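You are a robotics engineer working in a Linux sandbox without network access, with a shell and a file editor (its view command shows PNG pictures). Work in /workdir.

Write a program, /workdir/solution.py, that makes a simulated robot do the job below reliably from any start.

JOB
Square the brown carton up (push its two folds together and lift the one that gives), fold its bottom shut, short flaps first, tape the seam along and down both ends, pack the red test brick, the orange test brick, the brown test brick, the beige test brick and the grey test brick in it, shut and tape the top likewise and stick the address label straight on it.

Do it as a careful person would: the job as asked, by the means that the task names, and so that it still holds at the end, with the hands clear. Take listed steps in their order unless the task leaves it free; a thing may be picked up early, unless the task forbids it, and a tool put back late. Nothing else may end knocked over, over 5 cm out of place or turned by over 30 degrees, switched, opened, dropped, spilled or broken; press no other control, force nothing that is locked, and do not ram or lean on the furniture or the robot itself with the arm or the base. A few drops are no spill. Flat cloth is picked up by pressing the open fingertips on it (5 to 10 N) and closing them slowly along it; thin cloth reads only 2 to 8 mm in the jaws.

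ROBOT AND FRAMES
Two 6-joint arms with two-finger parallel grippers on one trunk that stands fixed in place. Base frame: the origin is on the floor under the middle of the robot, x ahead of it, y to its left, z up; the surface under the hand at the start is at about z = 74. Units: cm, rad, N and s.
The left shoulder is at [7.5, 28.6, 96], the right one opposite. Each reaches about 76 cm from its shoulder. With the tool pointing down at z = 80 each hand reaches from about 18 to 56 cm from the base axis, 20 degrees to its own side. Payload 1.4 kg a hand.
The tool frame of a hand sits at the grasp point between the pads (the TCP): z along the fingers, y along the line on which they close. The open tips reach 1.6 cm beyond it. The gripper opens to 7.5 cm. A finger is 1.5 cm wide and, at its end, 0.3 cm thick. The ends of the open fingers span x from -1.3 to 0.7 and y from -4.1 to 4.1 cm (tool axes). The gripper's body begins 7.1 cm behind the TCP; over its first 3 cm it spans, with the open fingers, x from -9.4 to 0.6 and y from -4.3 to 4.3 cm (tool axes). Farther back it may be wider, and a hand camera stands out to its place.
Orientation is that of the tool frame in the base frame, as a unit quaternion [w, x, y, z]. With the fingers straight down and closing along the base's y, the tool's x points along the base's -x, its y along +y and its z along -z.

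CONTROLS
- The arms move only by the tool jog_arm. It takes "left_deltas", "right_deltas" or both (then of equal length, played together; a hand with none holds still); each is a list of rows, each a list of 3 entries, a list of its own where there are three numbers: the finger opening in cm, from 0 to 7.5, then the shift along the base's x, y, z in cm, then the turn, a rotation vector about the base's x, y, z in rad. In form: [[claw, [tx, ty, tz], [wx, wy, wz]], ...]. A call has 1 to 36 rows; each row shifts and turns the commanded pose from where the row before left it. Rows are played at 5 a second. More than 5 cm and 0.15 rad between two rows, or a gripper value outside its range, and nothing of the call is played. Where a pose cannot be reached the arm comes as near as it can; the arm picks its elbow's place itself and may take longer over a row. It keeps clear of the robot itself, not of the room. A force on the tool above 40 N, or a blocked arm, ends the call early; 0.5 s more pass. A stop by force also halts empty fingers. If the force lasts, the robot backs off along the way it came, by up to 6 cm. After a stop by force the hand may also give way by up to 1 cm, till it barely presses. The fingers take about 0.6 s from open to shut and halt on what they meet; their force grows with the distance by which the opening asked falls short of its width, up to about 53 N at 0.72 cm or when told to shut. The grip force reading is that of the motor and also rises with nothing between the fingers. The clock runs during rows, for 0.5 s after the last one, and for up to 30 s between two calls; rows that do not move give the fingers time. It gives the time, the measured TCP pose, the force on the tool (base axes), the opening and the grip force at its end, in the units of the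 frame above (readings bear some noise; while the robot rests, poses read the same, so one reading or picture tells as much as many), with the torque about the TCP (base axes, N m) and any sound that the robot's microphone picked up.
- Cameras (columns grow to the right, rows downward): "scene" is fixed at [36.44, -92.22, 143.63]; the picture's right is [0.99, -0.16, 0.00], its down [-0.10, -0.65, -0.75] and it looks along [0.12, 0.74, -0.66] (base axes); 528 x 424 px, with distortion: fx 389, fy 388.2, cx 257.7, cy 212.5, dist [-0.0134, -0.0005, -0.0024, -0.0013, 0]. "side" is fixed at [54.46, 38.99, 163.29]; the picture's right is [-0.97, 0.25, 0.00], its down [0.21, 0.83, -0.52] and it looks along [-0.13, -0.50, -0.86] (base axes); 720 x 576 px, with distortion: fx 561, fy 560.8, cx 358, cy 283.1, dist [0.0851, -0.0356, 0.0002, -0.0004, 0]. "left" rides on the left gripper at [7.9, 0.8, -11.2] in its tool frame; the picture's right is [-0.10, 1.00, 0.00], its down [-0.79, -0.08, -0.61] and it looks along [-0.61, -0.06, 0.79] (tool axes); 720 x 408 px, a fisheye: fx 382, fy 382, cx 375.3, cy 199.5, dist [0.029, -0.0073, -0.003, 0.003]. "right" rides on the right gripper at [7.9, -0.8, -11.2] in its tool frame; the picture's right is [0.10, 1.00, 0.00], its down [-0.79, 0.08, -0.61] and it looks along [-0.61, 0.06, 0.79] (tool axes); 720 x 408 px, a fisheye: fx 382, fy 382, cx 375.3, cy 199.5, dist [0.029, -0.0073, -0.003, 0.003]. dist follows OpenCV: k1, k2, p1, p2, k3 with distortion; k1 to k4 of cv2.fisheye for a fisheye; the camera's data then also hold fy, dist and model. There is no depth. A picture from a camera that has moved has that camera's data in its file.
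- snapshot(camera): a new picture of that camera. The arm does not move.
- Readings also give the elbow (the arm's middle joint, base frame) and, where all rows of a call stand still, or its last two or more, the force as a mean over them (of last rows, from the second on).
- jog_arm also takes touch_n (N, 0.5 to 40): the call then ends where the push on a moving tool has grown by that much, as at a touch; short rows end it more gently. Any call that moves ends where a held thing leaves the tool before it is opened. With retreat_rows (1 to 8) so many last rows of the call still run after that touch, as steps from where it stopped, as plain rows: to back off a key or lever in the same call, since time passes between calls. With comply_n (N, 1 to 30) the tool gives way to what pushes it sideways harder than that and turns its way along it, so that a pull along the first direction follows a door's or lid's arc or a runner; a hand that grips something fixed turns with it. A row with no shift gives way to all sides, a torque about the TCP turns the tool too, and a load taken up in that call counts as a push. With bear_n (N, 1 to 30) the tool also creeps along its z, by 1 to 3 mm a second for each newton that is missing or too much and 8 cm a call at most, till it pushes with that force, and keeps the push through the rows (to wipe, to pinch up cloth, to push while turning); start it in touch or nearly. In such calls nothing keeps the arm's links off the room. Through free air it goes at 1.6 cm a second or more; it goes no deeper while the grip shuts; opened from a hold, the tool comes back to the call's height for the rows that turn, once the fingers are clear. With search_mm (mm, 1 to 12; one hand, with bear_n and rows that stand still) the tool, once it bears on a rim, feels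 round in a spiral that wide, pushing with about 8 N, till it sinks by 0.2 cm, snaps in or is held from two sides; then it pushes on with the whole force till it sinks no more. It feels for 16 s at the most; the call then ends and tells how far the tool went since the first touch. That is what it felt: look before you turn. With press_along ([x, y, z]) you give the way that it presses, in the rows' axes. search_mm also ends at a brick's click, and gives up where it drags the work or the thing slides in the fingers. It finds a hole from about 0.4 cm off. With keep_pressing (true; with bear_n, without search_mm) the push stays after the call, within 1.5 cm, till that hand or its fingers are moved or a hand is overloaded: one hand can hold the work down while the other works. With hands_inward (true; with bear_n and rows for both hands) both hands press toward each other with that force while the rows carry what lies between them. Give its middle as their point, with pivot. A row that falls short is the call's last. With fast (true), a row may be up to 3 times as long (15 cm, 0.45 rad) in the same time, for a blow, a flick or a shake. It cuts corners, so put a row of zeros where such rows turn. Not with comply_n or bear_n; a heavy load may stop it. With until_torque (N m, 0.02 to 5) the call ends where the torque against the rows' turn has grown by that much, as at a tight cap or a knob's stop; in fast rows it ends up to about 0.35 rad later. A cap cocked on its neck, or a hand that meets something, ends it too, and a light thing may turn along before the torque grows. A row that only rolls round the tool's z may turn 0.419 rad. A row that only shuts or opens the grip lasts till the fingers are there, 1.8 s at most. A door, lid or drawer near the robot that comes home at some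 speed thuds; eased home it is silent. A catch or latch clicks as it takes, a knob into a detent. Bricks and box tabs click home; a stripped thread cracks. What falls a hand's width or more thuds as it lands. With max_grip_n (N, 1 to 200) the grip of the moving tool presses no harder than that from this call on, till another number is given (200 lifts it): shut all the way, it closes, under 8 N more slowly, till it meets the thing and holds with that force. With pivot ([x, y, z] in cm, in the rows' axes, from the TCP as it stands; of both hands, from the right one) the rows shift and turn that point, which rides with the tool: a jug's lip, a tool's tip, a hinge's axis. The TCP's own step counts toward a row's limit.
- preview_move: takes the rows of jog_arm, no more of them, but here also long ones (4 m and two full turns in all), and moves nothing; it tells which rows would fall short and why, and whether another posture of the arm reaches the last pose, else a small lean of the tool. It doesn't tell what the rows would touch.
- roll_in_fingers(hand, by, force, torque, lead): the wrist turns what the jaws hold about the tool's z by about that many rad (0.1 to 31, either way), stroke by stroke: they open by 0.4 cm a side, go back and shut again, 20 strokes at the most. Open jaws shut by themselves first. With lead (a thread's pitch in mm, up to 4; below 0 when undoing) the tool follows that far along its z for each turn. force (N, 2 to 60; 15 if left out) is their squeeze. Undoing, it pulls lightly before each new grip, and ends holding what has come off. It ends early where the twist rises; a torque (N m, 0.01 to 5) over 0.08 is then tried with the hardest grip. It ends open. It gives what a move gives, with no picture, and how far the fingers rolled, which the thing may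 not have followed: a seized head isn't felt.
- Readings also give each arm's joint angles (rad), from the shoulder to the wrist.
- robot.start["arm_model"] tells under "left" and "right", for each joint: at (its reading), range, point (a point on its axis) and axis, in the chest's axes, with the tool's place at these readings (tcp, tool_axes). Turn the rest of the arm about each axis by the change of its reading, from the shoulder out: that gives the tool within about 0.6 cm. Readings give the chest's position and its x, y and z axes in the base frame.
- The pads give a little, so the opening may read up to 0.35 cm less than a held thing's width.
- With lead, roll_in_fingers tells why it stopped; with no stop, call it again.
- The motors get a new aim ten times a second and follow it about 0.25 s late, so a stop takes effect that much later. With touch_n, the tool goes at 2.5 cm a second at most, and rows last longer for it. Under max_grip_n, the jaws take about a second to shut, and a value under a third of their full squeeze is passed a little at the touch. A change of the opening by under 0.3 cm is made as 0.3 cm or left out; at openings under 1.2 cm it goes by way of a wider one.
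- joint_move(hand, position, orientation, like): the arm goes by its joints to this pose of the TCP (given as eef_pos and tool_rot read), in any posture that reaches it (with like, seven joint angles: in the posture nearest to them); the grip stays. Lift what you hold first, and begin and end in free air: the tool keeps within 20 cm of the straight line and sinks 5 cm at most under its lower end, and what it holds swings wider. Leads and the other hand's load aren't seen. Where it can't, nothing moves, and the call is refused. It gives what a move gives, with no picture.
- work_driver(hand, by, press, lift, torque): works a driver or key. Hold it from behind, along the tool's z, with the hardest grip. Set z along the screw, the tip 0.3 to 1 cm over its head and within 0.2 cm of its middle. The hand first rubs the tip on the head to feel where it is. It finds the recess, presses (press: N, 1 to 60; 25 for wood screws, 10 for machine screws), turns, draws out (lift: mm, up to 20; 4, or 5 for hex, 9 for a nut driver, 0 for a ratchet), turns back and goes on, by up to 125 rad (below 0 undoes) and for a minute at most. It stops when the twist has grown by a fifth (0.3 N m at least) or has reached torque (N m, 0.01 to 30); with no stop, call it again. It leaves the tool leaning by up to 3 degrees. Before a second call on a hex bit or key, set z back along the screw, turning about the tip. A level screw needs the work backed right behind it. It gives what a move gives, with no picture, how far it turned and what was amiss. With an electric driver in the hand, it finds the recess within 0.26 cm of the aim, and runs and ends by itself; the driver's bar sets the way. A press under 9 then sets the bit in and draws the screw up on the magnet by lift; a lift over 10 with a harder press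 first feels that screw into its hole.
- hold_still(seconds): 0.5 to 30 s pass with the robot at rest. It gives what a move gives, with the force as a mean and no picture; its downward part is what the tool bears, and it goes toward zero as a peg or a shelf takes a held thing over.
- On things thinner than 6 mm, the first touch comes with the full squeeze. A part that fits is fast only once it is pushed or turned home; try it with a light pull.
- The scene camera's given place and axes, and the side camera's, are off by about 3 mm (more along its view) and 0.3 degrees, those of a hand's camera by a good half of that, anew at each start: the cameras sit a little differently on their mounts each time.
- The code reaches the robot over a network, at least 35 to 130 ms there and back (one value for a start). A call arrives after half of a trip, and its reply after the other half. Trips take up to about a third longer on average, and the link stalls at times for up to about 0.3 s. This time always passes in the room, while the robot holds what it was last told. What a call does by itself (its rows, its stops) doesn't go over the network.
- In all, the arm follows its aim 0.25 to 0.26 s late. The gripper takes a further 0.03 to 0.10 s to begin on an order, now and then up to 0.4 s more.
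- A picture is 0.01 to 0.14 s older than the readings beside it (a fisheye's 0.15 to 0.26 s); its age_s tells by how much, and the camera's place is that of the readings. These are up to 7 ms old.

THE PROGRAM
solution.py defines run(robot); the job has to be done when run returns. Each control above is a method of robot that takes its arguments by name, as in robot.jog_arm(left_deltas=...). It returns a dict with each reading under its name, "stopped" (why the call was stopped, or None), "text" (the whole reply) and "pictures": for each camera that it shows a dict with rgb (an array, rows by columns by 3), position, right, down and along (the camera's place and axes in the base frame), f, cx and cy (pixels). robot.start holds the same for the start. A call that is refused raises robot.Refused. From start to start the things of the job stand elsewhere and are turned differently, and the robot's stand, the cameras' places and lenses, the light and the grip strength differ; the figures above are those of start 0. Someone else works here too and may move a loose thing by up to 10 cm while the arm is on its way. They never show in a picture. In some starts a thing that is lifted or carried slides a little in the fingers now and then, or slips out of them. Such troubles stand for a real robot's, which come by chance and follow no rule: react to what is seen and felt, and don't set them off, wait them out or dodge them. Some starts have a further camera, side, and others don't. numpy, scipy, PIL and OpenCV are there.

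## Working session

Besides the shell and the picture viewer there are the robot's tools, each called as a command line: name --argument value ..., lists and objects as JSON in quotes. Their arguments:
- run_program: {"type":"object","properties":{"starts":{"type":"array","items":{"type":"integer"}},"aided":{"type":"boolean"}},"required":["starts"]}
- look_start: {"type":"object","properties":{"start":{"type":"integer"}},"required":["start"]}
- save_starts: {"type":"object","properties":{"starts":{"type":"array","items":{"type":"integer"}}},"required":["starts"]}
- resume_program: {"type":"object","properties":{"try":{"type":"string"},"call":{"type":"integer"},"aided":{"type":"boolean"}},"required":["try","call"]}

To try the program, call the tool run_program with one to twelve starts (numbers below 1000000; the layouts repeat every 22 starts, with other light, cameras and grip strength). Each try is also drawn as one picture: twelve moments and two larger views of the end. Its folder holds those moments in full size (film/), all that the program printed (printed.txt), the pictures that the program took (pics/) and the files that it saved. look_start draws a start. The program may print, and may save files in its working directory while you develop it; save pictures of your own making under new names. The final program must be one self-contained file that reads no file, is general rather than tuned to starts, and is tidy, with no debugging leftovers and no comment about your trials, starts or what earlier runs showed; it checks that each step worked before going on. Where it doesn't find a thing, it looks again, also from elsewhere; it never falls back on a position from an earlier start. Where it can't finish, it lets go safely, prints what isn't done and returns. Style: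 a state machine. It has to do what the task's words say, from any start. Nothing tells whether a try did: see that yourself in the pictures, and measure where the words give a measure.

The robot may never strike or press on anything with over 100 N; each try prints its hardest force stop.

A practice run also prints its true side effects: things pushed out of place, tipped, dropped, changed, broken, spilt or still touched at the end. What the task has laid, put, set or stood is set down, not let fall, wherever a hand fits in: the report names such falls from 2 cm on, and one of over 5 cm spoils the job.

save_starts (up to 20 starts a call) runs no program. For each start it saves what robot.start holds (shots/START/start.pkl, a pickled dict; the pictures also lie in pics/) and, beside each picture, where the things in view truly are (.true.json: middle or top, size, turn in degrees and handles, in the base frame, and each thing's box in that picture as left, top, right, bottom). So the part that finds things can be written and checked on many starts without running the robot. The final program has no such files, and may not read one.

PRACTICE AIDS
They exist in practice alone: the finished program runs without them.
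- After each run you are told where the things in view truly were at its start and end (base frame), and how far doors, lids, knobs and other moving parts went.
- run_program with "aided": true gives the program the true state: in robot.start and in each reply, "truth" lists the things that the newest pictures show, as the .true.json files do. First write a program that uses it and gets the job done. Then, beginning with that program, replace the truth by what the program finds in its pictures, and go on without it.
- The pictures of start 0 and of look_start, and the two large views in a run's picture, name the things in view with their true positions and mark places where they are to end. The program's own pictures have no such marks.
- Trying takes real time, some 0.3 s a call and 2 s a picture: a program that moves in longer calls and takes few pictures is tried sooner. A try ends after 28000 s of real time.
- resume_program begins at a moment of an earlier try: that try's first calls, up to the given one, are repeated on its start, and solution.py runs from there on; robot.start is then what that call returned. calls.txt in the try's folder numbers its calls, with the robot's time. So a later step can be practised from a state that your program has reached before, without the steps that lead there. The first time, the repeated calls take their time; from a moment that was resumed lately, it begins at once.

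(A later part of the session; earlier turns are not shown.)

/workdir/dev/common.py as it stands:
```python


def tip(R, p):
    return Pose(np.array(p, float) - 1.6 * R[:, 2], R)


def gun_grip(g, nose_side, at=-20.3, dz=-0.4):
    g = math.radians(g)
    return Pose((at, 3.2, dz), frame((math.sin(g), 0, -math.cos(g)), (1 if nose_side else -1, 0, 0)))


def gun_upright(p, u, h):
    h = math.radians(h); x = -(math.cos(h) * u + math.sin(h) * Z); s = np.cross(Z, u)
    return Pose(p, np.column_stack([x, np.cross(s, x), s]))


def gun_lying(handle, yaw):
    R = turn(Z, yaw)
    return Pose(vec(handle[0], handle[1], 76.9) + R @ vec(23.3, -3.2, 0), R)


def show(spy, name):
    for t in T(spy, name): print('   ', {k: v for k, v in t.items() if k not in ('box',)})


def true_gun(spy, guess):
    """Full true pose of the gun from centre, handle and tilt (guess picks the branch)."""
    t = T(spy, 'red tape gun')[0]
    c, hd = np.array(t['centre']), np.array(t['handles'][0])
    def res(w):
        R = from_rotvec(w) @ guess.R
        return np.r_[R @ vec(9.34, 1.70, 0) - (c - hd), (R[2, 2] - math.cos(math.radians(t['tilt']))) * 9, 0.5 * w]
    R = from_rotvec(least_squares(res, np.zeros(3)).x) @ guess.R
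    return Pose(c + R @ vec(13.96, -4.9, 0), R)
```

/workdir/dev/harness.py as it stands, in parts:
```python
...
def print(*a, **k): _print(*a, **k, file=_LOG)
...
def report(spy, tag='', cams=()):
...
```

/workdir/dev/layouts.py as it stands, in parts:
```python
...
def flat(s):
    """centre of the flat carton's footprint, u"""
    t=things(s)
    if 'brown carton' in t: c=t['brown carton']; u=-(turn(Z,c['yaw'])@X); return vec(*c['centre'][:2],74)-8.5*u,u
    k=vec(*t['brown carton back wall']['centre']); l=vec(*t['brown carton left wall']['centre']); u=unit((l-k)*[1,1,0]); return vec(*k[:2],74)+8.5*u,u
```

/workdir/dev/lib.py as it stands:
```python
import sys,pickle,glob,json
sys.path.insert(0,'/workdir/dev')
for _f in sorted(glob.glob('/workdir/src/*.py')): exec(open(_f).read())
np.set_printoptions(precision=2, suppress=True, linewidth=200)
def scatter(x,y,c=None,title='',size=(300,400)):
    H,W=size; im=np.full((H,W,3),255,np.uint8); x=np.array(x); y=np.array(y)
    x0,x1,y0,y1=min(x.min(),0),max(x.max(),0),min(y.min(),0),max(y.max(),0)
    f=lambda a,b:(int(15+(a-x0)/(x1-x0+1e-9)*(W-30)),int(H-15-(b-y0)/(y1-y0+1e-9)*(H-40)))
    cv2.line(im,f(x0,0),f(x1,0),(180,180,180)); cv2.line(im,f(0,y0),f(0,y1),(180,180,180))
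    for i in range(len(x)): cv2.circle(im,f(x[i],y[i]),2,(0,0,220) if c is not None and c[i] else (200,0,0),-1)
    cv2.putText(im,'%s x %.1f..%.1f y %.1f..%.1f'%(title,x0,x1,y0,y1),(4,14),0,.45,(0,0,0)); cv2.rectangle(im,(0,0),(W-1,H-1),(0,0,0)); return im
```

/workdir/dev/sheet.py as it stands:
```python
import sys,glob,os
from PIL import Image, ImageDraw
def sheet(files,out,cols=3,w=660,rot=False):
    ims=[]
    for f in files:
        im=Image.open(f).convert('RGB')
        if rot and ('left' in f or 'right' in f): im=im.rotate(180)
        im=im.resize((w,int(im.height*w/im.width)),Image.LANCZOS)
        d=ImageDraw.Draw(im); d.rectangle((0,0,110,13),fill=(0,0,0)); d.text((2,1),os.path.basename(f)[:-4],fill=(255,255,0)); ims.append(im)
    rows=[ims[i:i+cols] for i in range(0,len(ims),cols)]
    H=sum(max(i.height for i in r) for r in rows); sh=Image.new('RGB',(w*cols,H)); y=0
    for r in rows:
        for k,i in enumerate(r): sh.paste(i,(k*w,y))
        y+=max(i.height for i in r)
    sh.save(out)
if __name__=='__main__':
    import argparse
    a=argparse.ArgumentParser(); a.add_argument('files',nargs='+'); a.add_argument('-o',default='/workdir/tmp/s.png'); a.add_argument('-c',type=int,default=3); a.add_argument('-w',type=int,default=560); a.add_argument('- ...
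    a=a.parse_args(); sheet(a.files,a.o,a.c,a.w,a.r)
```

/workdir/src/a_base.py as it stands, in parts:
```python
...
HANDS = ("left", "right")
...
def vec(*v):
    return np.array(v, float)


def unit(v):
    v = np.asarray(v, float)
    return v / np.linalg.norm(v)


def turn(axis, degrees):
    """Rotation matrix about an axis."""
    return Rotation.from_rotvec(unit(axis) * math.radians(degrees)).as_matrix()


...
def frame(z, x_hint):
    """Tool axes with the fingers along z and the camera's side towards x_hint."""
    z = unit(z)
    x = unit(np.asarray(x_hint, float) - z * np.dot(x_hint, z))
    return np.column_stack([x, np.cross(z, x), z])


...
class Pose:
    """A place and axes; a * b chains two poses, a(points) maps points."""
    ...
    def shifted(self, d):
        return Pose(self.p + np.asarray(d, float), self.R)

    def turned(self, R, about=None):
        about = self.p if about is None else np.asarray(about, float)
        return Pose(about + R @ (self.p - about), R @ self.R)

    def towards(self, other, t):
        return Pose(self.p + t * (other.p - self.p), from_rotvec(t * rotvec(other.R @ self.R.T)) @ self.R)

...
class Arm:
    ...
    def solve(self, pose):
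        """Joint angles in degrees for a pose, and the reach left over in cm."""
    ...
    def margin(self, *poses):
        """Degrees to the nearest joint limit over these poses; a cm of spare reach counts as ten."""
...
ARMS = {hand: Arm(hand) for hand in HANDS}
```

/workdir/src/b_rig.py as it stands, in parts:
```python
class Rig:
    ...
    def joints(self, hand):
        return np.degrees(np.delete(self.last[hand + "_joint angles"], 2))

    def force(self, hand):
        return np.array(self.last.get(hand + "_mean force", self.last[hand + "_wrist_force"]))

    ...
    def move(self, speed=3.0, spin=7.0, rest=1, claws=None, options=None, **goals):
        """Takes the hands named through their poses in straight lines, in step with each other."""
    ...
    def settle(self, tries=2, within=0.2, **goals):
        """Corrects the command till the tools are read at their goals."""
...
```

View /workdir/tmp/s.png

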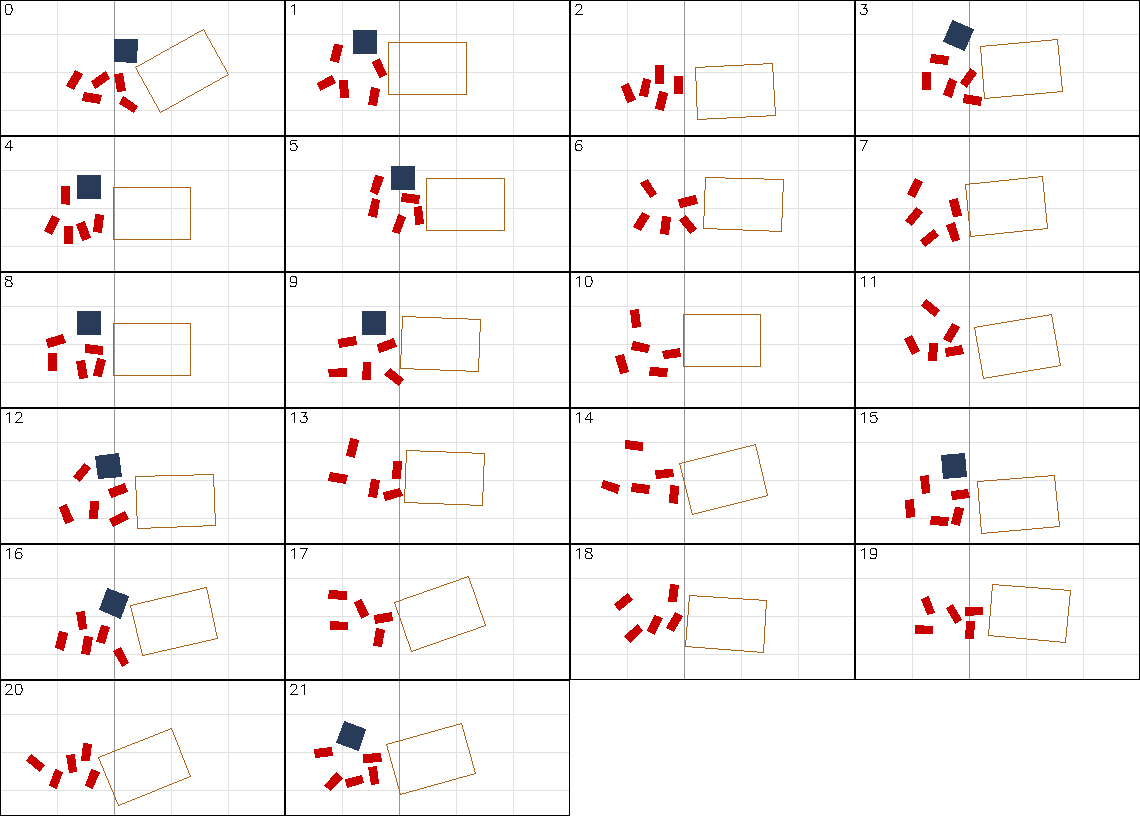

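```bash
cd /workdir; cat > tmp/f3.py <<'E'
exec(open('dev/lib.py').read())
def pinch(c,u,ang,s,beta,sign,bend):
    """c carton centre, ang: turned about u from lying; flap bent by bend (inward +)"""
    v=np.cross(u,Z); Rc=turn(u,ang); hinge=c+Rc@(-5.05*v+8.7*Z)+s*u
    Rf=turn(u,ang-bend)
    z=Rf@(math.cos(math.radians(beta))*v+math.sin(math.radians(beta))*u); n=Rf@Z*sign
    return Pose(hinge-Rf@v*6.8,np.column_stack([np.cross(n,z),n,z]))
for c,az in (((48.3,-22.5),86),((46,-26),90),((46,-26),105),((52,-26),90)):
  for W,waz in (((42,-27),90),((42,-27),105)):
    u=turn(Z,az)@X; uw=turn(Z,waz)@X; out=[]
    for hand in HANDS:
        b=[]
        for s in (-6,-3,0,3,6):
          for beta in (-40,-30,-20,-10,0,10,20,30,40):
            for sign in (1,-1):
              for bend in (15,):
                P=[pinch(vec(*c,82.85),u,0,s,beta,sign,0)]; P.append(P[0].shifted(-6*P[0].R[:,2]))
                P+=[pinch(vec(*W,91),uw,45,s,beta,sign,10),pinch(vec(*W,88.5),uw,90,s,beta,sign,bend)]; P.append(P[-1].shifted(-4*P[-1].R[:,2]))
                b.append((round(ARMS[hand].margin(*P)),s,beta,sign))
        out.append(sorted(b)[::-1][:2])
    print(c,az,W,waz,out)
E
python3 tmp/f3.py
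```

```text
(48.3, -22.5) 86 (42, -27) 90 [[(-16, 6, -40, -1), (-22, 3, -40, -1)], [(-12, 3, -20, -1), (-12, 0, -40, 1)]]
(48.3, -22.5) 86 (42, -27) 105 [[(-31, 6, -30, -1), (-31, 6, -40, -1)], [(-12, 3, -20, -1), (-12, 0, -40, 1)]]
(46, -26) 90 (42, -27) 90 [[(-16, 6, -40, -1), (-22, 3, -40, -1)], [(-16, 0, -40, -1), (-18, 3, -30, -1)]]
(46, -26) 90 (42, -27) 105 [[(-31, 6, -30, -1), (-31, 6, -40, -1)], [(-11, 6, -40, 1), (-16, 0, -40, -1)]]
(46, -26) 105 (42, -27) 90 [[(-16, 6, -40, -1), (-22, 3, -40, -1)], [(-10, -3, 40, -1), (-14, -6, 40, -1)]]
(46, -26) 105 (42, -27) 105 [[(-31, 6, -30, -1), (-31, 6, -40, -1)], [(-16, -6, 20, 1), (-17, 3, 40, 1)]]
(52, -26) 90 (42, -27) 90 [[(-16, 6, -40, -1), (-22, 3, -40, -1)], [(-8, 0, -40, -1), (-11, 3, -30, -1)]]
(52, -26) 90 (42, -27) 105 [[(-31, 6, -30, -1), (-31, 6, -40, -1)], [(-6, 6, -30, -1), (-8, 0, -40, -1)]]
```

```bash
cd /workdir; cat > tmp/f3.py <<'E'
exec(open('dev/lib.py').read())
def pinch(c,u,ang,s,beta,sign,bend):
    v=np.cross(u,Z); Rc=turn(u,ang); hinge=c+Rc@(-5.05*v+8.7*Z)+s*u
    Rf=turn(u,ang-bend)
    z=Rf@(math.cos(math.radians(beta))*v+math.sin(math.radians(beta))*u); n=Rf@Z*sign
    return Pose(hinge-Rf@v*6.8,np.column_stack([np.cross(n,z),n,z]))
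def short(c,u,ang,side,h,pitch):
    v=np.cross(u,Z); p=c+turn(u,ang)@(-11.6*v+h*Z)+side*12.2*u
    z=turn(u,pitch)@v
    return Pose(p,frame(z,turn(u,pitch)@-Z))
for c,az in (((48.3,-22.5),86),((46,-26),90),((46,-26),75),((52,-26),90)):
  for W,waz in (((42,-27),90),((42,-27),70)):
    u=turn(Z,az)@X; uw=turn(Z,waz)@X; out=[]
    for hand in HANDS:
        b=[]
        for s in (-6,-3,0,3,6):
          for beta in (-40,-30,-20,-10,0,10,20,30,40):
            for sign in (1,-1):
                P=[pinch(vec(*c,82.85),u,0,s,beta,sign,-25)]; P.append(P[0].shifted(-6*P[0].R[:,2]))
                P+=[pinch(vec(*W,91),uw,45,s,beta,sign,10),pinch(vec(*W,88.5),uw,90,s,beta,sign,30)]; P.append(P[-1].shifted(-4*P[-1].R[:,2]))
                b.append((round(ARMS[hand].margin(*P)),s,beta,sign))
        out.append(sorted(b)[::-1][0])
    for hand,side in (('left',1),('right',-1),('right',1)):
      for tot in (90,60):
        b=[]
        for h in (-3,0,3):
          for p0 in (-10,0,10,20,30):
                P=[short(vec(*c,82.85),u,0,side,h,p0)]; P.append(P[0].shifted(-6*P[0].R[:,2]))
                P+=[short(vec(*W,91),uw,45,side,h,p0+tot/2),short(vec(*W,88.5),uw,90,side,h,p0+tot)]; P.append(P[-1].shifted(-4*P[-1].R[:,2]))
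                b.append((round(ARMS[hand].margin(*P)),h,p0))
        out.append(sorted(b)[::-1][0])
    print(c,az,W,waz,out)
E
python3 tmp/f3.py
```

```text
(48.3, -22.5) 86 (42, -27) 90 [(-7, 6, -40, 1), (28, 6, 0, -1), (-108, -3, -10), (-37, -3, -10), (-46, -3, 30), (-9, 3, 20), (-29, 3, 0), (12, 3, 10)]
(48.3, -22.5) 86 (42, -27) 70 [(-21, 6, -40, -1), (28, 6, 0, -1), (-128, -3, -10), (-35, 0, -10), (-41, 3, 20), (-8, 0, 30), (-32, 0, 0), (5, 0, 10)]
(46, -26) 90 (42, -27) 90 [(-7, 6, -40, 1), (23, 6, -10, -1), (-108, -3, -10), (-43, 0, -10), (-40, -3, 20), (-6, 3, 20), (-33, -3, 10), (2, -3, 20)]
(46, -26) 90 (42, -27) 70 [(-21, 6, -40, -1), (20, -6, 30, 1), (-128, -3, -10), (-43, 0, -10), (-32, -3, 20), (-4, -3, 30), (-35, -3, 10), (1, 3, 10)]
(46, -26) 75 (42, -27) 90 [(-7, 6, -40, 1), (27, 3, 0, -1), (-108, -3, -10), (-30, -3, -10), (-46, -3, 30), (-11, 3, 20), (-26, 0, 0), (12, 3, 10)]
(46, -26) 75 (42, -27) 70 [(-21, 6, -40, -1), (27, 3, 0, -1), (-128, -3, -10), (-29, 0, -10), (-41, 3, 20), (-8, 0, 30), (-29, -3, 0), (8, -3, 10)]
(52, -26) 90 (42, -27) 90 [(-7, 6, -40, 1), (28, 6, -10, -1), (-108, -3, -10), (-29, -3, -10), (-35, 0, 10), (-1, 0, 20), (-33, -3, 10), (6, 3, 10)]
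(52, -26) 90 (42, -27) 70 [(-21, 6, -40, -1), (27, -3, 30, 1), (-128, -3, -10), (-25, -3, -10), (-32, -3, 20), (2, 3, 20), (-35, -3, 10), (1, 3, 10)]
```

```bash
cd /workdir; dev/x 16 34 <<'E'
def pinch(c,u,ang,s,bend,sign=-1,beta=0):
    v=np.cross(u,Z); Rc=turn(u,ang); hinge=c+Rc@(-5.05*v+8.7*Z)+s*u
    Rf=turn(u,ang-bend)
    z=Rf@(math.cos(math.radians(beta))*v+math.sin(math.radians(beta))*u); n=Rf@Z*sign
    return Pose(hinge-Rf@v*6.8,np.column_stack([np.cross(n,z),n,z]))
def experiment(spy, rig):
    seen=report(spy,'start',['side']); t=seen['brown carton']; u=-(turn(Z,t['yaw'])@X); v=np.cross(u,Z); c=vec(*t['centre'][:2],82.85)
    P=pinch(c,u,0,2,-22); ins=P.shifted(-2.3*Z)
    pre=ins.shifted(-5*v)
    rig.move(right=[Pose(pre.p+10*Z,rig.aim['right'].towards(pre,.6).R),pre],claws={'right':7.5}); rig.settle(right=pre)
    print(rig.joints('right'))
    rig.move(right=rig.aim['right'].shifted(5*v),speed=1.5); report(spy,'in',['right'])
    rig.move(right=rig.aim['right'].shifted(2*Z),speed=.7,claws={'right':0},rest=3); report(spy,'pinched',['side'])
    W=vec(42,-27,87.65); uw=Y
    for ang,bend,z in ((15,-14,86.5),(30,-5,89),(45,5,90.8),(60,15,91.3),(75,23,90.8),(85,28,89.3),(90,30,87.5)):
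        k=ang/90; cc=c+(W-c)*k; cc[2]=z
        rig.move(right=pinch(cc,unit(u+(uw-u)*k),ang,2,bend),speed=1.5,rest=2); report(spy,'ang %d'%ang,['side'] if ang in (45,75,90) else [])
    rig.move(right=rig.aim['right'].shifted(2*X+.5*Z),claws={'right':7.5},speed=.7,rest=3); report(spy,'open')
    rig.move(right=[rig.aim['right'].shifted(7*Z-2*X),Pose((28,-40,108),frame(X-Z,-Z))]); seen=report(spy,'away',['side','scene'])
    for n,t in seen.items():
        if 'carton' in n: print(n,{k:v for k,v in t.items() if k not in ('box','name')})
E
```

```text
built e14
```

resume_program --try "016_start4" --call 34 --aided true

```text
start 4: the program ran to its end; ended at 92 s after 22 calls; force stops 0; side effects: none; picture: runs/018_start4/film.png
truly, at the start (base frame, cm): brown carton middle [47.0, -11.5, 74.2], turned -90.0 degrees; test brick middle [41.1, 32.6, 75.6], turned -29.0 degrees; brown carton inside top [42.5, -11.5, 82.8], turned -90.0 degrees; test brick middle [56.7, 25.4, 75.6], turned 179.0 degrees; test brick middle [41.7, 8.1, 75.6], turned 173.0 degrees; test brick middle [36.0, 24.0, 75.6], turned 2.0 degrees; test brick middle [38.1, 16.0, 75.6], turned 20.0 degrees; address label middle [58.5, 13.0, 81.5], turned -90.0 degrees; brown carton left bottom flap middle [38.0, -8.0, 74.9], turned to 0.0 degrees (shut 90.0, open 0.0); brown carton front bottom flap middle [37.6, -11.5, 74.2], turned to 0.0 degrees (shut 90.0, open 0.0); brown carton left wall middle [47.0, -8.0, 74.9], turned to 2.0 degrees (shut 90.0, open 0.0); brown carton back bottom flap middle [37.6, -28.5, 75.2], turned to 0.0 degrees (shut 90.0, open 0.0); brown carton right bottom flap middle [38.0, -32.0, 74.5], turned to -0.0 degrees (shut 90.0, open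 0.0); brown carton left top flap middle [56.0, -8.0, 74.9], turned to 0.0 degrees (shut 90.0, open 0.0); brown carton back wall middle [47.0, -28.5, 75.2], turned to 178.0 degrees (shut 90.0, open 0.0); label feeder middle [61.1, 13.0, 77.7], turned -90.0 degrees
truly, at the end (base frame, cm): brown carton middle [34.3, -24.7, 74.2], turned -89.0 degrees; test brick middle [41.1, 32.6, 75.6], turned -29.0 degrees; brown carton inside top [29.8, -24.8, 82.8], turned -89.0 degrees; test brick middle [56.7, 25.4, 75.6], turned 179.0 degrees; test brick middle [41.7, 8.1, 75.6], turned 173.0 degrees; test brick middle [36.0, 24.0, 75.6], turned 2.0 degrees; test brick middle [38.1, 16.0, 75.6], turned 20.0 degrees; address label middle [58.5, 13.0, 81.5], turned -90.0 degrees; brown carton back bottom flap middle [25.0, -28.4, 91.2], turned to -0.4 degrees (shut 90.0, open 0.0); brown carton back wall middle [34.4, -28.2, 91.2], turned to 102.2 degrees (shut 90.0, open 0.0); label feeder middle [61.1, 13.0, 77.7], turned -90.0 degrees; brown carton back top flap middle [43.8, -28.0, 91.1], turned to 0.3 degrees (shut 90.0, open 0.0); brown carton right bottom flap middle [25.6, -38.8, 82.6], turned to 0.5 degrees (shut 90.0, open 0.0); brown carton right wall middle [34.6, -38.6, 82.6], turned to 77.8 degrees (shut 90.0, open 0.0); brown carton left top flap middle [43.1, -14.1, 82.7], turned to -0.0 degrees (shut 90.0, open 0.0); brown carton right top flap middle [43.6, -38.4, 82.6], turned to 0.1 degrees (shut 90.0, open 0.0)
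truly, parts that move: brown carton left bottom flap turns from 90 (shut) to 0 (open) degrees: 0 at the start, 0 to 0 on the way, 0 at the end; brown carton front bottom flap turns from 90 (shut) to 0 (open) degrees: 0 at the start, 0 to 0.3 on the way, 0.3 at the end; brown carton left wall turns from 90 (shut) to 0 (open) degrees: 2 at the start, 2 to 90.9 on the way, 81.8 at the end; brown carton back bottom flap turns from 90 (shut) to 0 (open) degrees: 0 at the start, -16.7 to 6.8 on the way, -0.4 at the end; brown carton right bottom flap turns from 90 (shut) to 0 (open) degrees: -0 at the start, -0 to 0.5 on the way, 0.5 at the end; brown carton left top flap turns from 90 (shut) to 0 (open) degrees: 0 at the start, 0 to 0 on the way, -0 at the end; brown carton back wall turns from 90 (shut) to 0 (open) degrees: 178 at the start, 89.1 to 178 on the way, 102.2 at the end; brown carton right wall turns from 90 (shut) to 0 (open) degrees: 90.9 at the start, 77.8 to 90.9 on the way, 77.8 at the end
```

```bash
cd /workdir; cat $(dev/l)/log.txt | sed 's/stops so far.*//' | cut -c1-260; python3 dev/sheet.py -c 3 -w 400 $(ls $(dev/l)/pics/*side.png | sed -n '3,8p')  $(ls $(dev/l)/pics/*scene.png | tail -1)
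```

```text
   TRUE start kbf 0; ktf 0; kw 89; lw 91; rbf -0; rtf -0; rw 91; carton [48.3, -22.5, 74.2] yaw -94.0 tilt 0; pe gun [48.4, -53.6, 76.9] yaw 10.0 tilt 0
#36 t69 jog r p[ 32.2 -18.6  92. ] F[ 0. -1.  4.] w7.50 
#37 t70 jog r p[ 31.9 -19.3  91.8] F[-0.  6. -1.] w7.50 
#38 t71 jog r p[ 32.1 -19.5  91.8] F[-2. -0.  2.] w7.50 
[ 55.41  -9.8  163.92 -25.9  143.12 -57.81]
#39 t73 jog r p[ 36.8 -20.1  91.5] F[-3. -2.  1.] w7.50 
   TRUE in kbf 0; ktf 0; kw 89; fbf 0; lbf 0; lw 91; rbf -0; rw 91; carton [48.3, -22.5, 74.2] yaw -94.0 tilt 0
#41 t75 jog r p[ 37.6 -19.8  94.7] F[ 1.  1. -3.] w0.29 
   TRUE pinched kbf -17; ktf 0; kw 90; fbf 0; lbf 0; lw 90; rbf -0; rw 90; carton [47.8, -22.2, 74.4] yaw -95.0 tilt 2
#43 t77 jog r p[ 39.  -20.1  99.7] F[-1.  1. -4.] w0.28 
   TRUE ang 15 kbf -12; ktf 0; kw 90; fbf 0; lbf 0; ltf 0; lw 90; rbf -0; rw 90; carton [43.8, -21.8, 77.8] yaw -94.0 tilt 18
#44 t78 jog r p[ 40.4 -21.2 102.9] F[-4. -1. -3.] w0.28 
   TRUE ang 30 kbf -6; ktf 0; kw 91; fbf 0; lbf 0; lw 89; rbf -0; rw 89; carton [40.5, -22.3, 80.9] yaw -93.0 tilt 31
#45 t80 jog r p[ 42.  -22.1 104.3] F[-4. -1. -4.] w0.28 
   TRUE ang 45 kbf -5; ktf 0; kw 91; fbf 0; lbf 0; lw 89; rbf -0; rw 89; carton [39.2, -23.1, 82.7] yaw -92.0 tilt 39
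#47 t81 jog r p[ 43.9 -23.  104.6] F[-4. -0. -3.] w0.28 
   TRUE ang 60 kbf -5; ktf 0; kw 93; fbf 0; lbf 0; lw 87; rbf -0; rw 87; carton [39.4, -23.4, 83.3] yaw -92.0 tilt 43
#48 t83 jog r p[ 46.2 -23.6 104.4] F[-6. -2. -2.] w0.28 
   TRUE ang 75 kbf -4; ktf 0; kw 95; fbf 0; lbf 0; lw 85; rbf -0; rw 85; carton [40.0, -23.4, 83.9] yaw -92.0 tilt 49
#50 t84 jog r p[ 47.9 -24.3 104. ] F[-6. -1.  2.] w0.28 
   TRUE ang 85 kbf 0; ktf 0; kw 97; fbf 0; lbf 0; lw 83; rbf -0; rw 83; carton [40.6, -23.4, 84.4] yaw -92.0 tilt 53
#51 t86 jog r p[ 49.8 -24.5 103.4] F[-4. -1.  6.] w0.28 
   TRUE ang 90 kbf 7; ktf 0; kw 98; fbf 0; lbf 0; lw 82; rbf -0; rw 82; carton [41.4, -23.5, 85.0] yaw -92.0 tilt 58
#53 t88 jog r p[ 49.2 -24.5  99.8] F[-6. -1. -2.] w7.49 
   TRUE open kbf 3; ktf 0; kw 98; fbf 0; lbf 0; lw 82; rbf -0; rw 82; carton [41.5, -23.5, 85.1] yaw -92.0 tilt 57
#54 t92 jog r p[ 28.3 -39.6 108.4] F[2. 2. 2.] w7.48 
   TRUE away kbf -0; ktf 0; kw 102; ltf -0; rbf 0; rtf 0; rw 78; carton [34.3, -24.7, 74.2] yaw -89.0 tilt 0
brown carton {'centre': [34.3, -24.7, 74.2], 'size': [24.0, 10.1, 0.4], 'yaw': -89.0, 'tilt': 0, 'foot_top_z': [74.0, 74.3]}
brown carton inside {'top': [29.8, -24.8, 82.8], 'size': [22.8, 15.8], 'yaw': -89.0}
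brown carton back bottom flap {'centre': [25.0, -28.4, 91.2], 'handles': [[21.6, -32.4, 91.2]], 'moves': 'turns', 'axis': [0.02, -1.0, 0.0], 'pivot': [29.3, -28.3, 91.2], 'now': -0.4, 'shut_open': [90.0, 0.0]}
brown carton back wall {'centre': [34.4, -28.2, 91.2], 'moves': 'turns', 'axis': [-1.0, -0.02, 0.0], 'pivot': [34.6, -40.2, 91.0], 'now': 102.2, 'shut_open': [90.0, 0.0]}
brown carton back top flap {'centre': [43.8, -28.0, 91.1], 'handles': [[47.2, -28.0, 91.1]], 'moves': 'turns', 'axis': [-0.02, 1.0, 0.0], 'pivot': [39.4, -28.1, 91.2], 'now': 0.3, 'shut_open': [90.0, 0.0]}
brown carton right bottom flap {'centre': [25.6, -38.8, 82.6], 'handles': [[22.1, -38.3, 80.0]], 'moves': 'turns', 'axis': [0.0, 0.21, -0.98], 'pivot': [29.9, -38.7, 82.6], 'now': 0.5, 'shut_open': [90.0, 0.0]}
brown carton right wall {'centre': [34.6, -38.6, 82.6], 'moves': 'turns', 'axis': [-1.0, -0.02, 0.0], 'pivot': [34.6, -36.7, 74.3], 'now': 77.8, 'shut_open': [90.0, 0.0]}
brown carton left top flap {'centre': [43.1, -14.1, 82.7], 'handles': [[46.5, -14.0, 82.7]], 'moves': 'turns', 'axis': [0.0, 0.21, -0.98], 'pivot': [38.7, -14.2, 82.7], 'now': -0.0, 'shut_open': [90.0, 0.0]}
brown carton right top flap {'centre': [43.6, -38.4, 82.6], 'handles': [[47.1, -38.3, 82.6]], 'moves': 'turns', 'axis': [0.0, -0.21, 0.98], 'pivot': [39.3, -38.5, 82.6], 'now': 0.1, 'shut_open': [90.0, 0.0]}
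```

View /workdir/tmp/s.png

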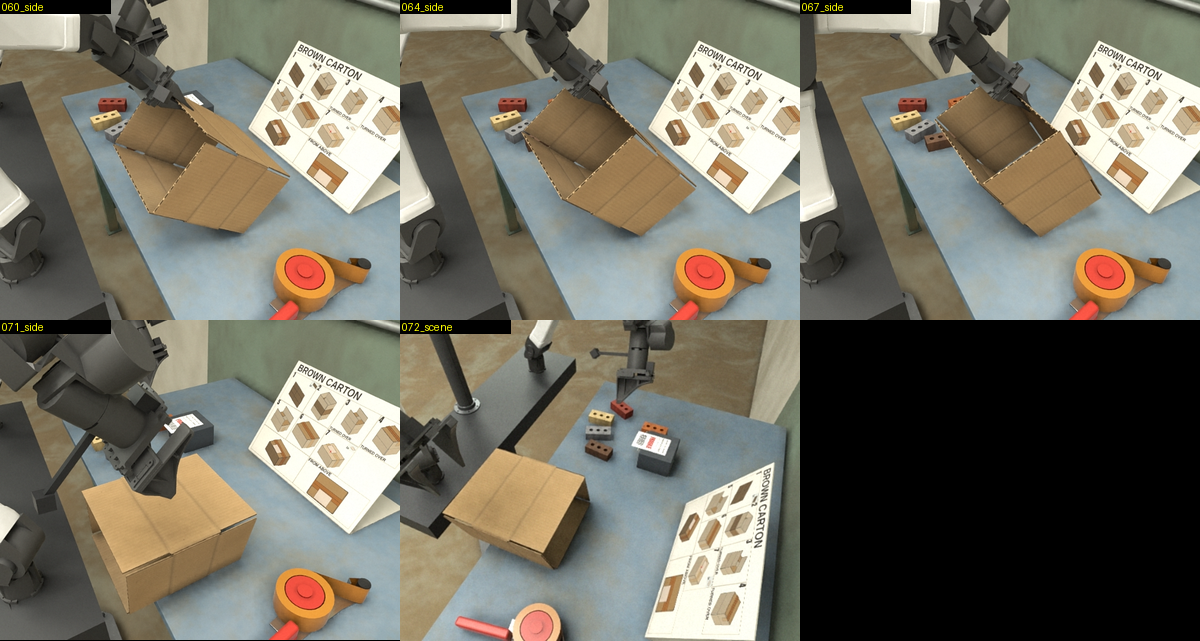

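```bash
cd /workdir; cat >> dev/common.py <<'E'


def pinch(c,u,ang,s,bend,sign=-1,beta=0):
    v=np.cross(u,Z); Rc=turn(u,ang); hinge=c+Rc@(-5.05*v+8.7*Z)+s*u
    Rf=turn(u,ang-bend)
    z=Rf@(math.cos(math.radians(beta))*v+math.sin(math.radians(beta))*u); n=Rf@Z*sign
    return Pose(hinge-Rf@v*6.8,np.column_stack([np.cross(n,z),n,z]))
E
dev/x 16 34 <<'E'
def experiment(spy, rig):
    spy.verbose=False
    for k in range(4):
        rig.last=spy.hold_still(seconds=10); report(spy,'wait t=%.0f'%rig.last['time'])
    seen=report(spy,'start',['side']); t=seen['brown carton']; u=-(turn(Z,t['yaw'])@X); v=np.cross(u,Z); c=vec(*t['centre'][:2],82.85)
    th=math.radians(seen['brown carton right wall']['now']); c=c-17*math.cos(th)*u+(17*math.sin(th)-17)*Z
    P=pinch(c,u,0,2,-15); ins=P.shifted(-1.6*Z)
    pre=ins.shifted(-5*v)
    rig.move(right=[Pose(pre.p+10*Z,rig.aim['right'].towards(pre,.6).R),pre],claws={'right':7.5}); rig.settle(right=pre)
    rig.move(right=rig.aim['right'].shifted(5*v),speed=1.5)
    rig.move(right=rig.aim['right'].shifted(1*Z),speed=.7,claws={'right':0},rest=3); report(spy,'pinched')
    W=vec(44,-26,87.65); uw=Y; E=W-8.85*X-13.65*Z
    spy.verbose=True
    for k,ang,bend,dz in ((.3,20,-10,2),(.7,40,-8,2.5),(1,55,-7,2),(1,57,-5,-1),(1,68,2,-1),(1,80,10,-1),(1,90,16,-1)):
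        uu=unit(u+(uw-u)*k); vv=np.cross(uu,Z); E0=vec(*c[:2],74)+13.65*v
        cc=E0+(E-E0)*k+turn(uu,ang)@(-13.65*vv+8.85*Z)+dz*Z
        P=pinch(cc,uu,ang,2,bend); print(ARMS['right'].margin(P))
        rig.move(right=P,speed=1.5,rest=2); report(spy,'ang %d'%ang,['side'] if ang in (57,90) else [])
    rig.move(right=rig.aim['right'].shifted(1*X+1*Z),claws={'right':7.5},speed=.7,rest=3); report(spy,'open')
    rig.move(right=[rig.aim['right'].shifted(5*Z-2*X).turned(turn(Y,-15)),Pose((30,-46,110),frame(X-Z,-Z))]); seen=report(spy,'away',['side','scene'])
    for k in range(3):
        rig.last=spy.hold_still(seconds=10); report(spy,'wait t=%.0f'%rig.last['time'])
E
cat > dev/o <<'E'
#!/bin/bash
# print the latest log, trimmed
cd /workdir; cat $(dev/l)/log.txt | sed 's/stops so far.*//' | grep -v '^#[0-9]* t[0-9]* \(jog\|hol\) .* $' | cut -c1-${1:-220}
E
chmod +x dev/o
```

```text
built e15
```

resume_program --try "016_start4" --call 34 --aided true

```text
start 4: the program ran to its end; ended at 167 s after 25 calls; force stops 0; side effects: none; picture: runs/019_start4/film.png
truly, at the start (base frame, cm): brown carton middle [47.0, -11.5, 74.2], turned -90.0 degrees; test brick middle [41.1, 32.6, 75.6], turned -29.0 degrees; brown carton inside top [42.5, -11.5, 82.8], turned -90.0 degrees; test brick middle [56.7, 25.4, 75.6], turned 179.0 degrees; test brick middle [41.7, 8.1, 75.6], turned 173.0 degrees; test brick middle [36.0, 24.0, 75.6], turned 2.0 degrees; test brick middle [38.1, 16.0, 75.6], turned 20.0 degrees; address label middle [58.5, 13.0, 81.5], turned -90.0 degrees; brown carton left bottom flap middle [38.0, -8.0, 74.9], turned to 0.0 degrees (shut 90.0, open 0.0); brown carton front bottom flap middle [37.6, -11.5, 74.2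], turned to 0.0 degrees (shut 90.0, open 0.0); brown carton left wall middle [47.0, -8.0, 74.9], turned to 2.0 degrees (shut 90.0, open 0.0); brown carton back bottom flap middle [37.6, -28.5, 75.2], turned to 0.0 degrees (shut 90.0, open 0.0); brown carton right bottom flap middle [38.0, -32.0, 74.5], turned to -0.0 degrees (shut 90.0, open 0.0); brown carton left top flap middle [56.0, -8.0, 74.9], turned to 0.0 degrees (shut 90.0, open 0.0); brown carton back wall middle [47.0, -28.5, 75.2], turned to 178.0 degrees (shut 90.0, open 0.0); label feeder middle [61.1, 13.0, 77.7], turned -90.0 degrees
truly, at the end (base frame, cm): brown carton middle [32.5, -24.5, 87.6], turned -91.0 degrees; test brick middle [41.1, 32.6, 75.6], turned -29.0 degrees; brown carton inside top [41.2, -24.6, 92.1], turned -91.0 degrees; test brick middle [56.7, 25.4, 75.6], turned 179.0 degrees; test brick middle [41.7, 8.1, 75.6], turned 173.0 degrees; test brick middle [36.0, 24.0, 75.6], turned 2.0 degrees; test brick middle [38.1, 16.0, 75.6], turned 20.0 degrees; address label middle [58.5, 13.0, 81.5], turned -90.0 degrees; brown carton right bottom flap middle [41.0, -37.0, 96.6], turned to -0.0 degrees (shut 90.0, open 0.0); brown carton front bottom flap middle [32.5, -24.5, 97.0], turned to 0.4 degrees (shut 90.0, open 0.0); brown carton left bottom flap middle [41.3, -12.6, 96.6], turned to 0.0 degrees (shut 90.0, open 0.0); label feeder middle [61.1, 13.0, 77.7], turned -90.0 degrees; brown carton right wall middle [41.0, -37.0, 87.6], turned to 88.8 degrees (shut 90.0, open 0.0); brown carton left wall middle [41.3, -12.6, 87.6], turned to 88.8 degrees (shut 90.0, open 0.0); brown carton back bottom flap middle [49.8, -25.1, 97.0], turned to 0.7 degrees (shut 90.0, open 0.0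); brown carton left top flap middle [41.3, -12.6, 78.7], turned to 0.0 degrees (shut 90.0, open 0.0)
truly, parts that move: brown carton left bottom flap turns from 90 (shut) to 0 (open) degrees: 0 at the start, 0 to 0 on the way, 0 at the end; brown carton front bottom flap turns from 90 (shut) to 0 (open) degrees: 0 at the start, 0 to 0.4 on the way, 0.4 at the end; brown carton left wall turns from 90 (shut) to 0 (open) degrees: 2 at the start, 2 to 91 on the way, 88.8 at the end; brown carton back bottom flap turns from 90 (shut) to 0 (open) degrees: 0 at the start, -9.9 to 11 on the way, 0.7 at the end; brown carton right bottom flap turns from 90 (shut) to 0 (open) degrees: -0 at the start, -0 to -0 on the way, -0 at the end; brown carton left top flap turns from 90 (shut) to 0 (open) degrees: 0 at the start, 0 to 0 on the way, 0 at the end; brown carton back wall turns from 90 (shut) to 0 (open) degrees: 178 at the start, 89 to 178 on the way, 91.2 at the end; brown carton right wall turns from 90 (shut) to 0 (open) degrees: 90.9 at the start, 88 to 91 on the way, 88.8 at the end
```

```bash
cd /workdir; dev/o; python3 dev/sheet.py -c 4 -w 300 $(ls $(dev/l)/pics/*side.png | sed -n '3,8p')  $(ls $(dev/l)/pics/*scene.png | tail -1)
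```

```text
   TRUE wait t=75 kbf 0; ktf 0; kw 89; lw 91; rbf -0; rtf -0; rw 91; carton [48.3, -22.5, 74.2] yaw -94.0 tilt 0; pe gun [48.4, -53.6, 76.9] yaw 10.0 tilt 0
   TRUE wait t=86 kbf 0; ktf 0; kw 89; lw 91; rbf -0; rtf -0; rw 91; carton [48.3, -22.5, 74.2] yaw -94.0 tilt 0; pe gun [48.4, -53.6, 76.9] yaw 10.0 tilt 0
   TRUE wait t=96 kbf 0; ktf 0; kw 89; lw 91; rbf -0; rtf -0; rw 91; carton [48.3, -22.5, 74.2] yaw -94.0 tilt 0; pe gun [48.4, -53.6, 76.9] yaw 10.0 tilt 0
   TRUE wait t=107 kbf 0; ktf 0; kw 89; lw 91; rbf -0; rtf -0; rw 91; carton [48.3, -22.5, 74.2] yaw -94.0 tilt 0; pe gun [48.4, -53.6, 76.9] yaw 10.0 tilt 0
   TRUE start kbf 0; ktf 0; kw 89; lw 91; rbf -0; rtf -0; rw 91; carton [48.3, -22.5, 74.2] yaw -94.0 tilt 0; pe gun [48.4, -53.6, 76.9] yaw 10.0 tilt 0
   TRUE pinched kbf -10; ktf 0; kw 89; fbf 0; lbf 0; ltf 0; lw 91; rbf -0; rw 91; carton [48.0, -22.2, 74.4] yaw -94.0 tilt 2
35.546641972062645
   TRUE ang 20 kbf -5; ktf 0; kw 92; fbf 0; lbf 0; lw 88; rbf -0; rw 88; carton [38.0, -22.3, 80.1] yaw -93.0 tilt 27
38.27643333238342
   TRUE ang 40 kbf -2; ktf 0; kw 92; fbf 0; lbf 0; lw 88; rbf -0; rw 88; carton [28.5, -23.7, 86.0] yaw -91.0 tilt 50
21.558389107674998
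   TRUE ang 55 kbf -2; ktf 0; kw 92; fbf 0; lbf 0; lw 88; rbf -0; rw 88; carton [24.0, -24.5, 89.0] yaw -91.0 tilt 64
29.09447167514429
   TRUE ang 57 kbf -2; ktf 0; kw 92; fbf 0; lbf 0; lw 88; rbf -0; rw 88; carton [24.8, -24.5, 86.4] yaw -91.0 tilt 64
28.22063882567278
   TRUE ang 68 kbf 3; ktf 0; kw 91; fbf 0; lbf 0; lw 89; rbf -0; rw 89; carton [27.4, -24.6, 87.1] yaw -91.0 tilt 73
26.360283769917373
   TRUE ang 80 kbf 8; ktf 0; kw 91; fbf 0; lbf 0; lw 89; rbf -0; rw 89; carton [30.4, -24.6, 87.6] yaw -91.0 tilt 83
22.562109428852295
   TRUE ang 90 kbf 11; ktf 2; kw 91; fbf 0; lbf 0; lw 89; rbf -0; rw 89; carton [33.0, -24.5, 87.6] yaw -91.0 tilt 90
   TRUE open kbf 1; ktf 1; kw 91; fbf 0; lbf 0; lw 89; rbf -0; rw 89; carton [32.5, -24.5, 87.6] yaw -91.0 tilt 90
   TRUE away kbf 1; fbf 0; lbf 0; ltf 0; lw 89; rbf -0; rw 89; carton [32.5, -24.5, 87.6] yaw -91.0 tilt 90
   TRUE wait t=146 kbf 1; fbf 0; lbf 0; ltf 0; lw 89; rbf -0; rw 89; carton [32.5, -24.5, 87.6] yaw -91.0 tilt 90
   TRUE wait t=156 kbf 1; fbf 0; lbf 0; ltf 0; lw 89; rbf -0; rw 89; carton [32.5, -24.5, 87.6] yaw -91.0 tilt 90
   TRUE wait t=167 kbf 1; fbf 0; lbf 0; ltf 0; lw 89; rbf -0; rw 89; carton [32.5, -24.5, 87.6] yaw -91.0 tilt 90
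```

View /workdir/tmp/s.png

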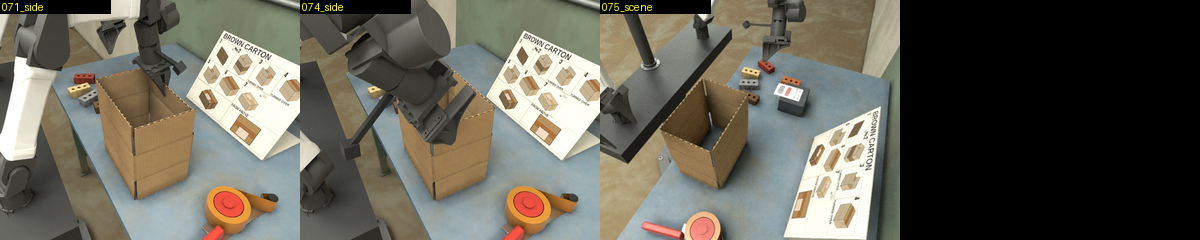

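```bash
cd /workdir
dev/x 19 59 <<'E'
def experiment(spy, rig):
    spy.verbose=False
    c=vec(41.2,-24.7,92.3); u=turn(Z,89)@X; v=np.cross(u,Z)
    def pose(s,th,r=6.8,off=0.):
        t=math.radians(th); d=-s*math.sin(t)*u+math.cos(t)*Z; n=s*math.cos(t)*u+math.sin(t)*Z
        p=c+s*12.2*u+r*d+(0.5+off)*n
        el=np.interp(th,[0,90,140],[30,50,62]); e=math.radians(el)
        z=math.cos(e)*unit(-s*u+(0.15 if s>0 else 0.45)*v)-math.sin(e)*Z
        return tip(frame(z,s*u-Z),p)
    def both(th,**k): return dict(left=pose(1,th,**k),right=pose(-1,th,**k))
    for th in (0,45,90,120,140): b=both(th); print(th,[ (round(ARMS[h].margin(b[h])),ARMS[h].solve(b[h])[0].round()) for h in HANDS])
    rig.move(**both(0,off=4),claws={'left':0,'right':0},spin=6); rig.settle(**both(0,off=4)); report(spy,'ready',['side'])
    def sweep(*ths):
        rig.move(left=[pose(1,t) for t in ths],right=[pose(-1,t) for t in ths],speed=1,rest=2)
        print('  F',rig.force('left'),rig.force('right'),'err',rig.pose('left').p-rig.aim['left'].p,rig.pose('right').p-rig.aim['right'].p)
    sweep(0,15,30); report(spy,'30')
    sweep(45,60); report(spy,'60')
    sweep(75,90); report(spy,'90',['side'])
    sweep(70,50,30,20); report(spy,'released')
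    sweep(40,60,80,100,120); report(spy,'120',['side'])
    sweep(100,80,60,40); report(spy,'released')
    sweep(60,80,100,120,140); report(spy,'140',['side'])
    sweep(120,100,80,60,45); report(spy,'released',['side'])
E
```

```text
built e16
```

resume_program --try "019_start4" --call 59 --aided true

```text
start 4: the program ran to its end; ended at 195 s after 16 calls; force stops 0; side effects: carton right bottom is still touched; carton left bottom is still touched; picture: runs/020_start4/film.png
truly, at the start (base frame, cm): brown carton middle [47.0, -11.5, 74.2], turned -90.0 degrees; test brick middle [41.1, 32.6, 75.6], turned -29.0 degrees; brown carton inside top [42.5, -11.5, 82.8], turned -90.0 degrees; test brick middle [56.7, 25.4, 75.6], turned 179.0 degrees; test brick middle [41.7, 8.1, 75.6], turned 173.0 degrees; test brick middle [36.0, 24.0, 75.6], turned 2.0 degrees; test brick middle [38.1, 16.0, 75.6], turned 20.0 degrees; address label middle [58.5, 13.0, 81.5], turned -90.0 degrees; brown carton left bottom flap middle [38.0, -8.0, 74.9], turned to 0.0 degrees (shut 90.0, open 0.0); brown carton front bottom flap middle [37.6, -11.5, 74.2], turned to 0.0 degrees (shut 90.0, open 0.0); brown carton left wall middle [47.0, -8.0, 74.9], turned to 2.0 degrees (shut 90.0, open 0.0); brown carton back bottom flap middle [37.6, -28.5, 75.2], turned to 0.0 degrees (shut 90.0, open 0.0); brown carton right bottom flap middle [38.0, -32.0, 74.5], turned to -0.0 degrees (shut 90.0, open 0.0); brown carton left top flap middle [56.0, -8.0, 74.9], turned to 0.0 degrees (shut 90.0, open 0.0); brown carton back wall middle [47.0, -28.5, 75.2], turned to 178.0 degrees (shut 90.0, open 0.0); label feeder middle [61.1, 13.0, 77.7], turned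 -90.0 degrees
truly, at the end (base frame, cm): brown carton middle [32.1, -29.4, 87.6], turned -90.0 degrees; test brick middle [41.1, 32.6, 75.6], turned -29.0 degrees; brown carton inside top [40.8, -29.4, 92.1], turned -90.0 degrees; test brick middle [56.7, 25.4, 75.6], turned 179.0 degrees; test brick middle [41.7, 8.1, 75.6], turned 173.0 degrees; test brick middle [36.0, 24.0, 75.6], turned 2.0 degrees; test brick middle [38.1, 16.0, 75.6], turned 20.0 degrees; address label middle [58.5, 13.0, 81.5], turned -90.0 degrees; brown carton left wall middle [40.3, -20.3, 87.6], turned to 69.3 degrees (shut 90.0, open 0.0); brown carton left bottom flap middle [40.1, -20.9, 96.6], turned to 9.2 degrees (shut 90.0, open 0.0); brown carton front bottom flap middle [32.0, -29.4, 97.0], turned to -1.2 degrees (shut 90.0, open 0.0); brown carton back bottom flap middle [48.4, -35.4, 97.0], turned to 0.4 degrees (shut 90.0, open 0.0); brown carton back wall middle [48.4, -35.4, 87.6], turned to 110.7 degrees (shut 90.0, open 0.0); brown carton right bottom flap middle [40.2, -44.6, 96.6], turned to -0.3 degrees (shut 90.0, open 0.0); brown carton right wall middle [40.2, -44.6, 87.6], turned to 69.3 degrees (shut 90.0, open 0.0); brown carton left top flap middle [40.3, -20.3, 78.7], turned to 0.0 degrees (shut 90.0, open 0.0)
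truly, parts that move: brown carton left bottom flap turns from 90 (shut) to 0 (open) degrees: 0 at the start, 0 to 9.3 on the way, 9.2 at the end; brown carton front bottom flap turns from 90 (shut) to 0 (open) degrees: 0 at the start, -1.2 to 0.4 on the way, -1.2 at the end; brown carton left wall turns from 90 (shut) to 0 (open) degrees: 2 at the start, 2 to 91 on the way, 69.3 at the end; brown carton back bottom flap turns from 90 (shut) to 0 (open) degrees: 0 at the start, -9.9 to 11.3 on the way, 0.4 at the end; brown carton right bottom flap turns from 90 (shut) to 0 (open) degrees: -0 at the start, -0.4 to 2.9 on the way, -0.3 at the end; brown carton left top flap turns from 90 (shut) to 0 (open) degrees: 0 at the start, 0 to 0 on the way, 0 at the end; brown carton back wall turns from 90 (shut) to 0 (open) degrees: 178 at the start, 89 to 178 on the way, 110.7 at the end; brown carton right wall turns from 90 (shut) to 0 (open) degrees: 90.9 at the start, 69.3 to 91 on the way, 69.3 at the end
```

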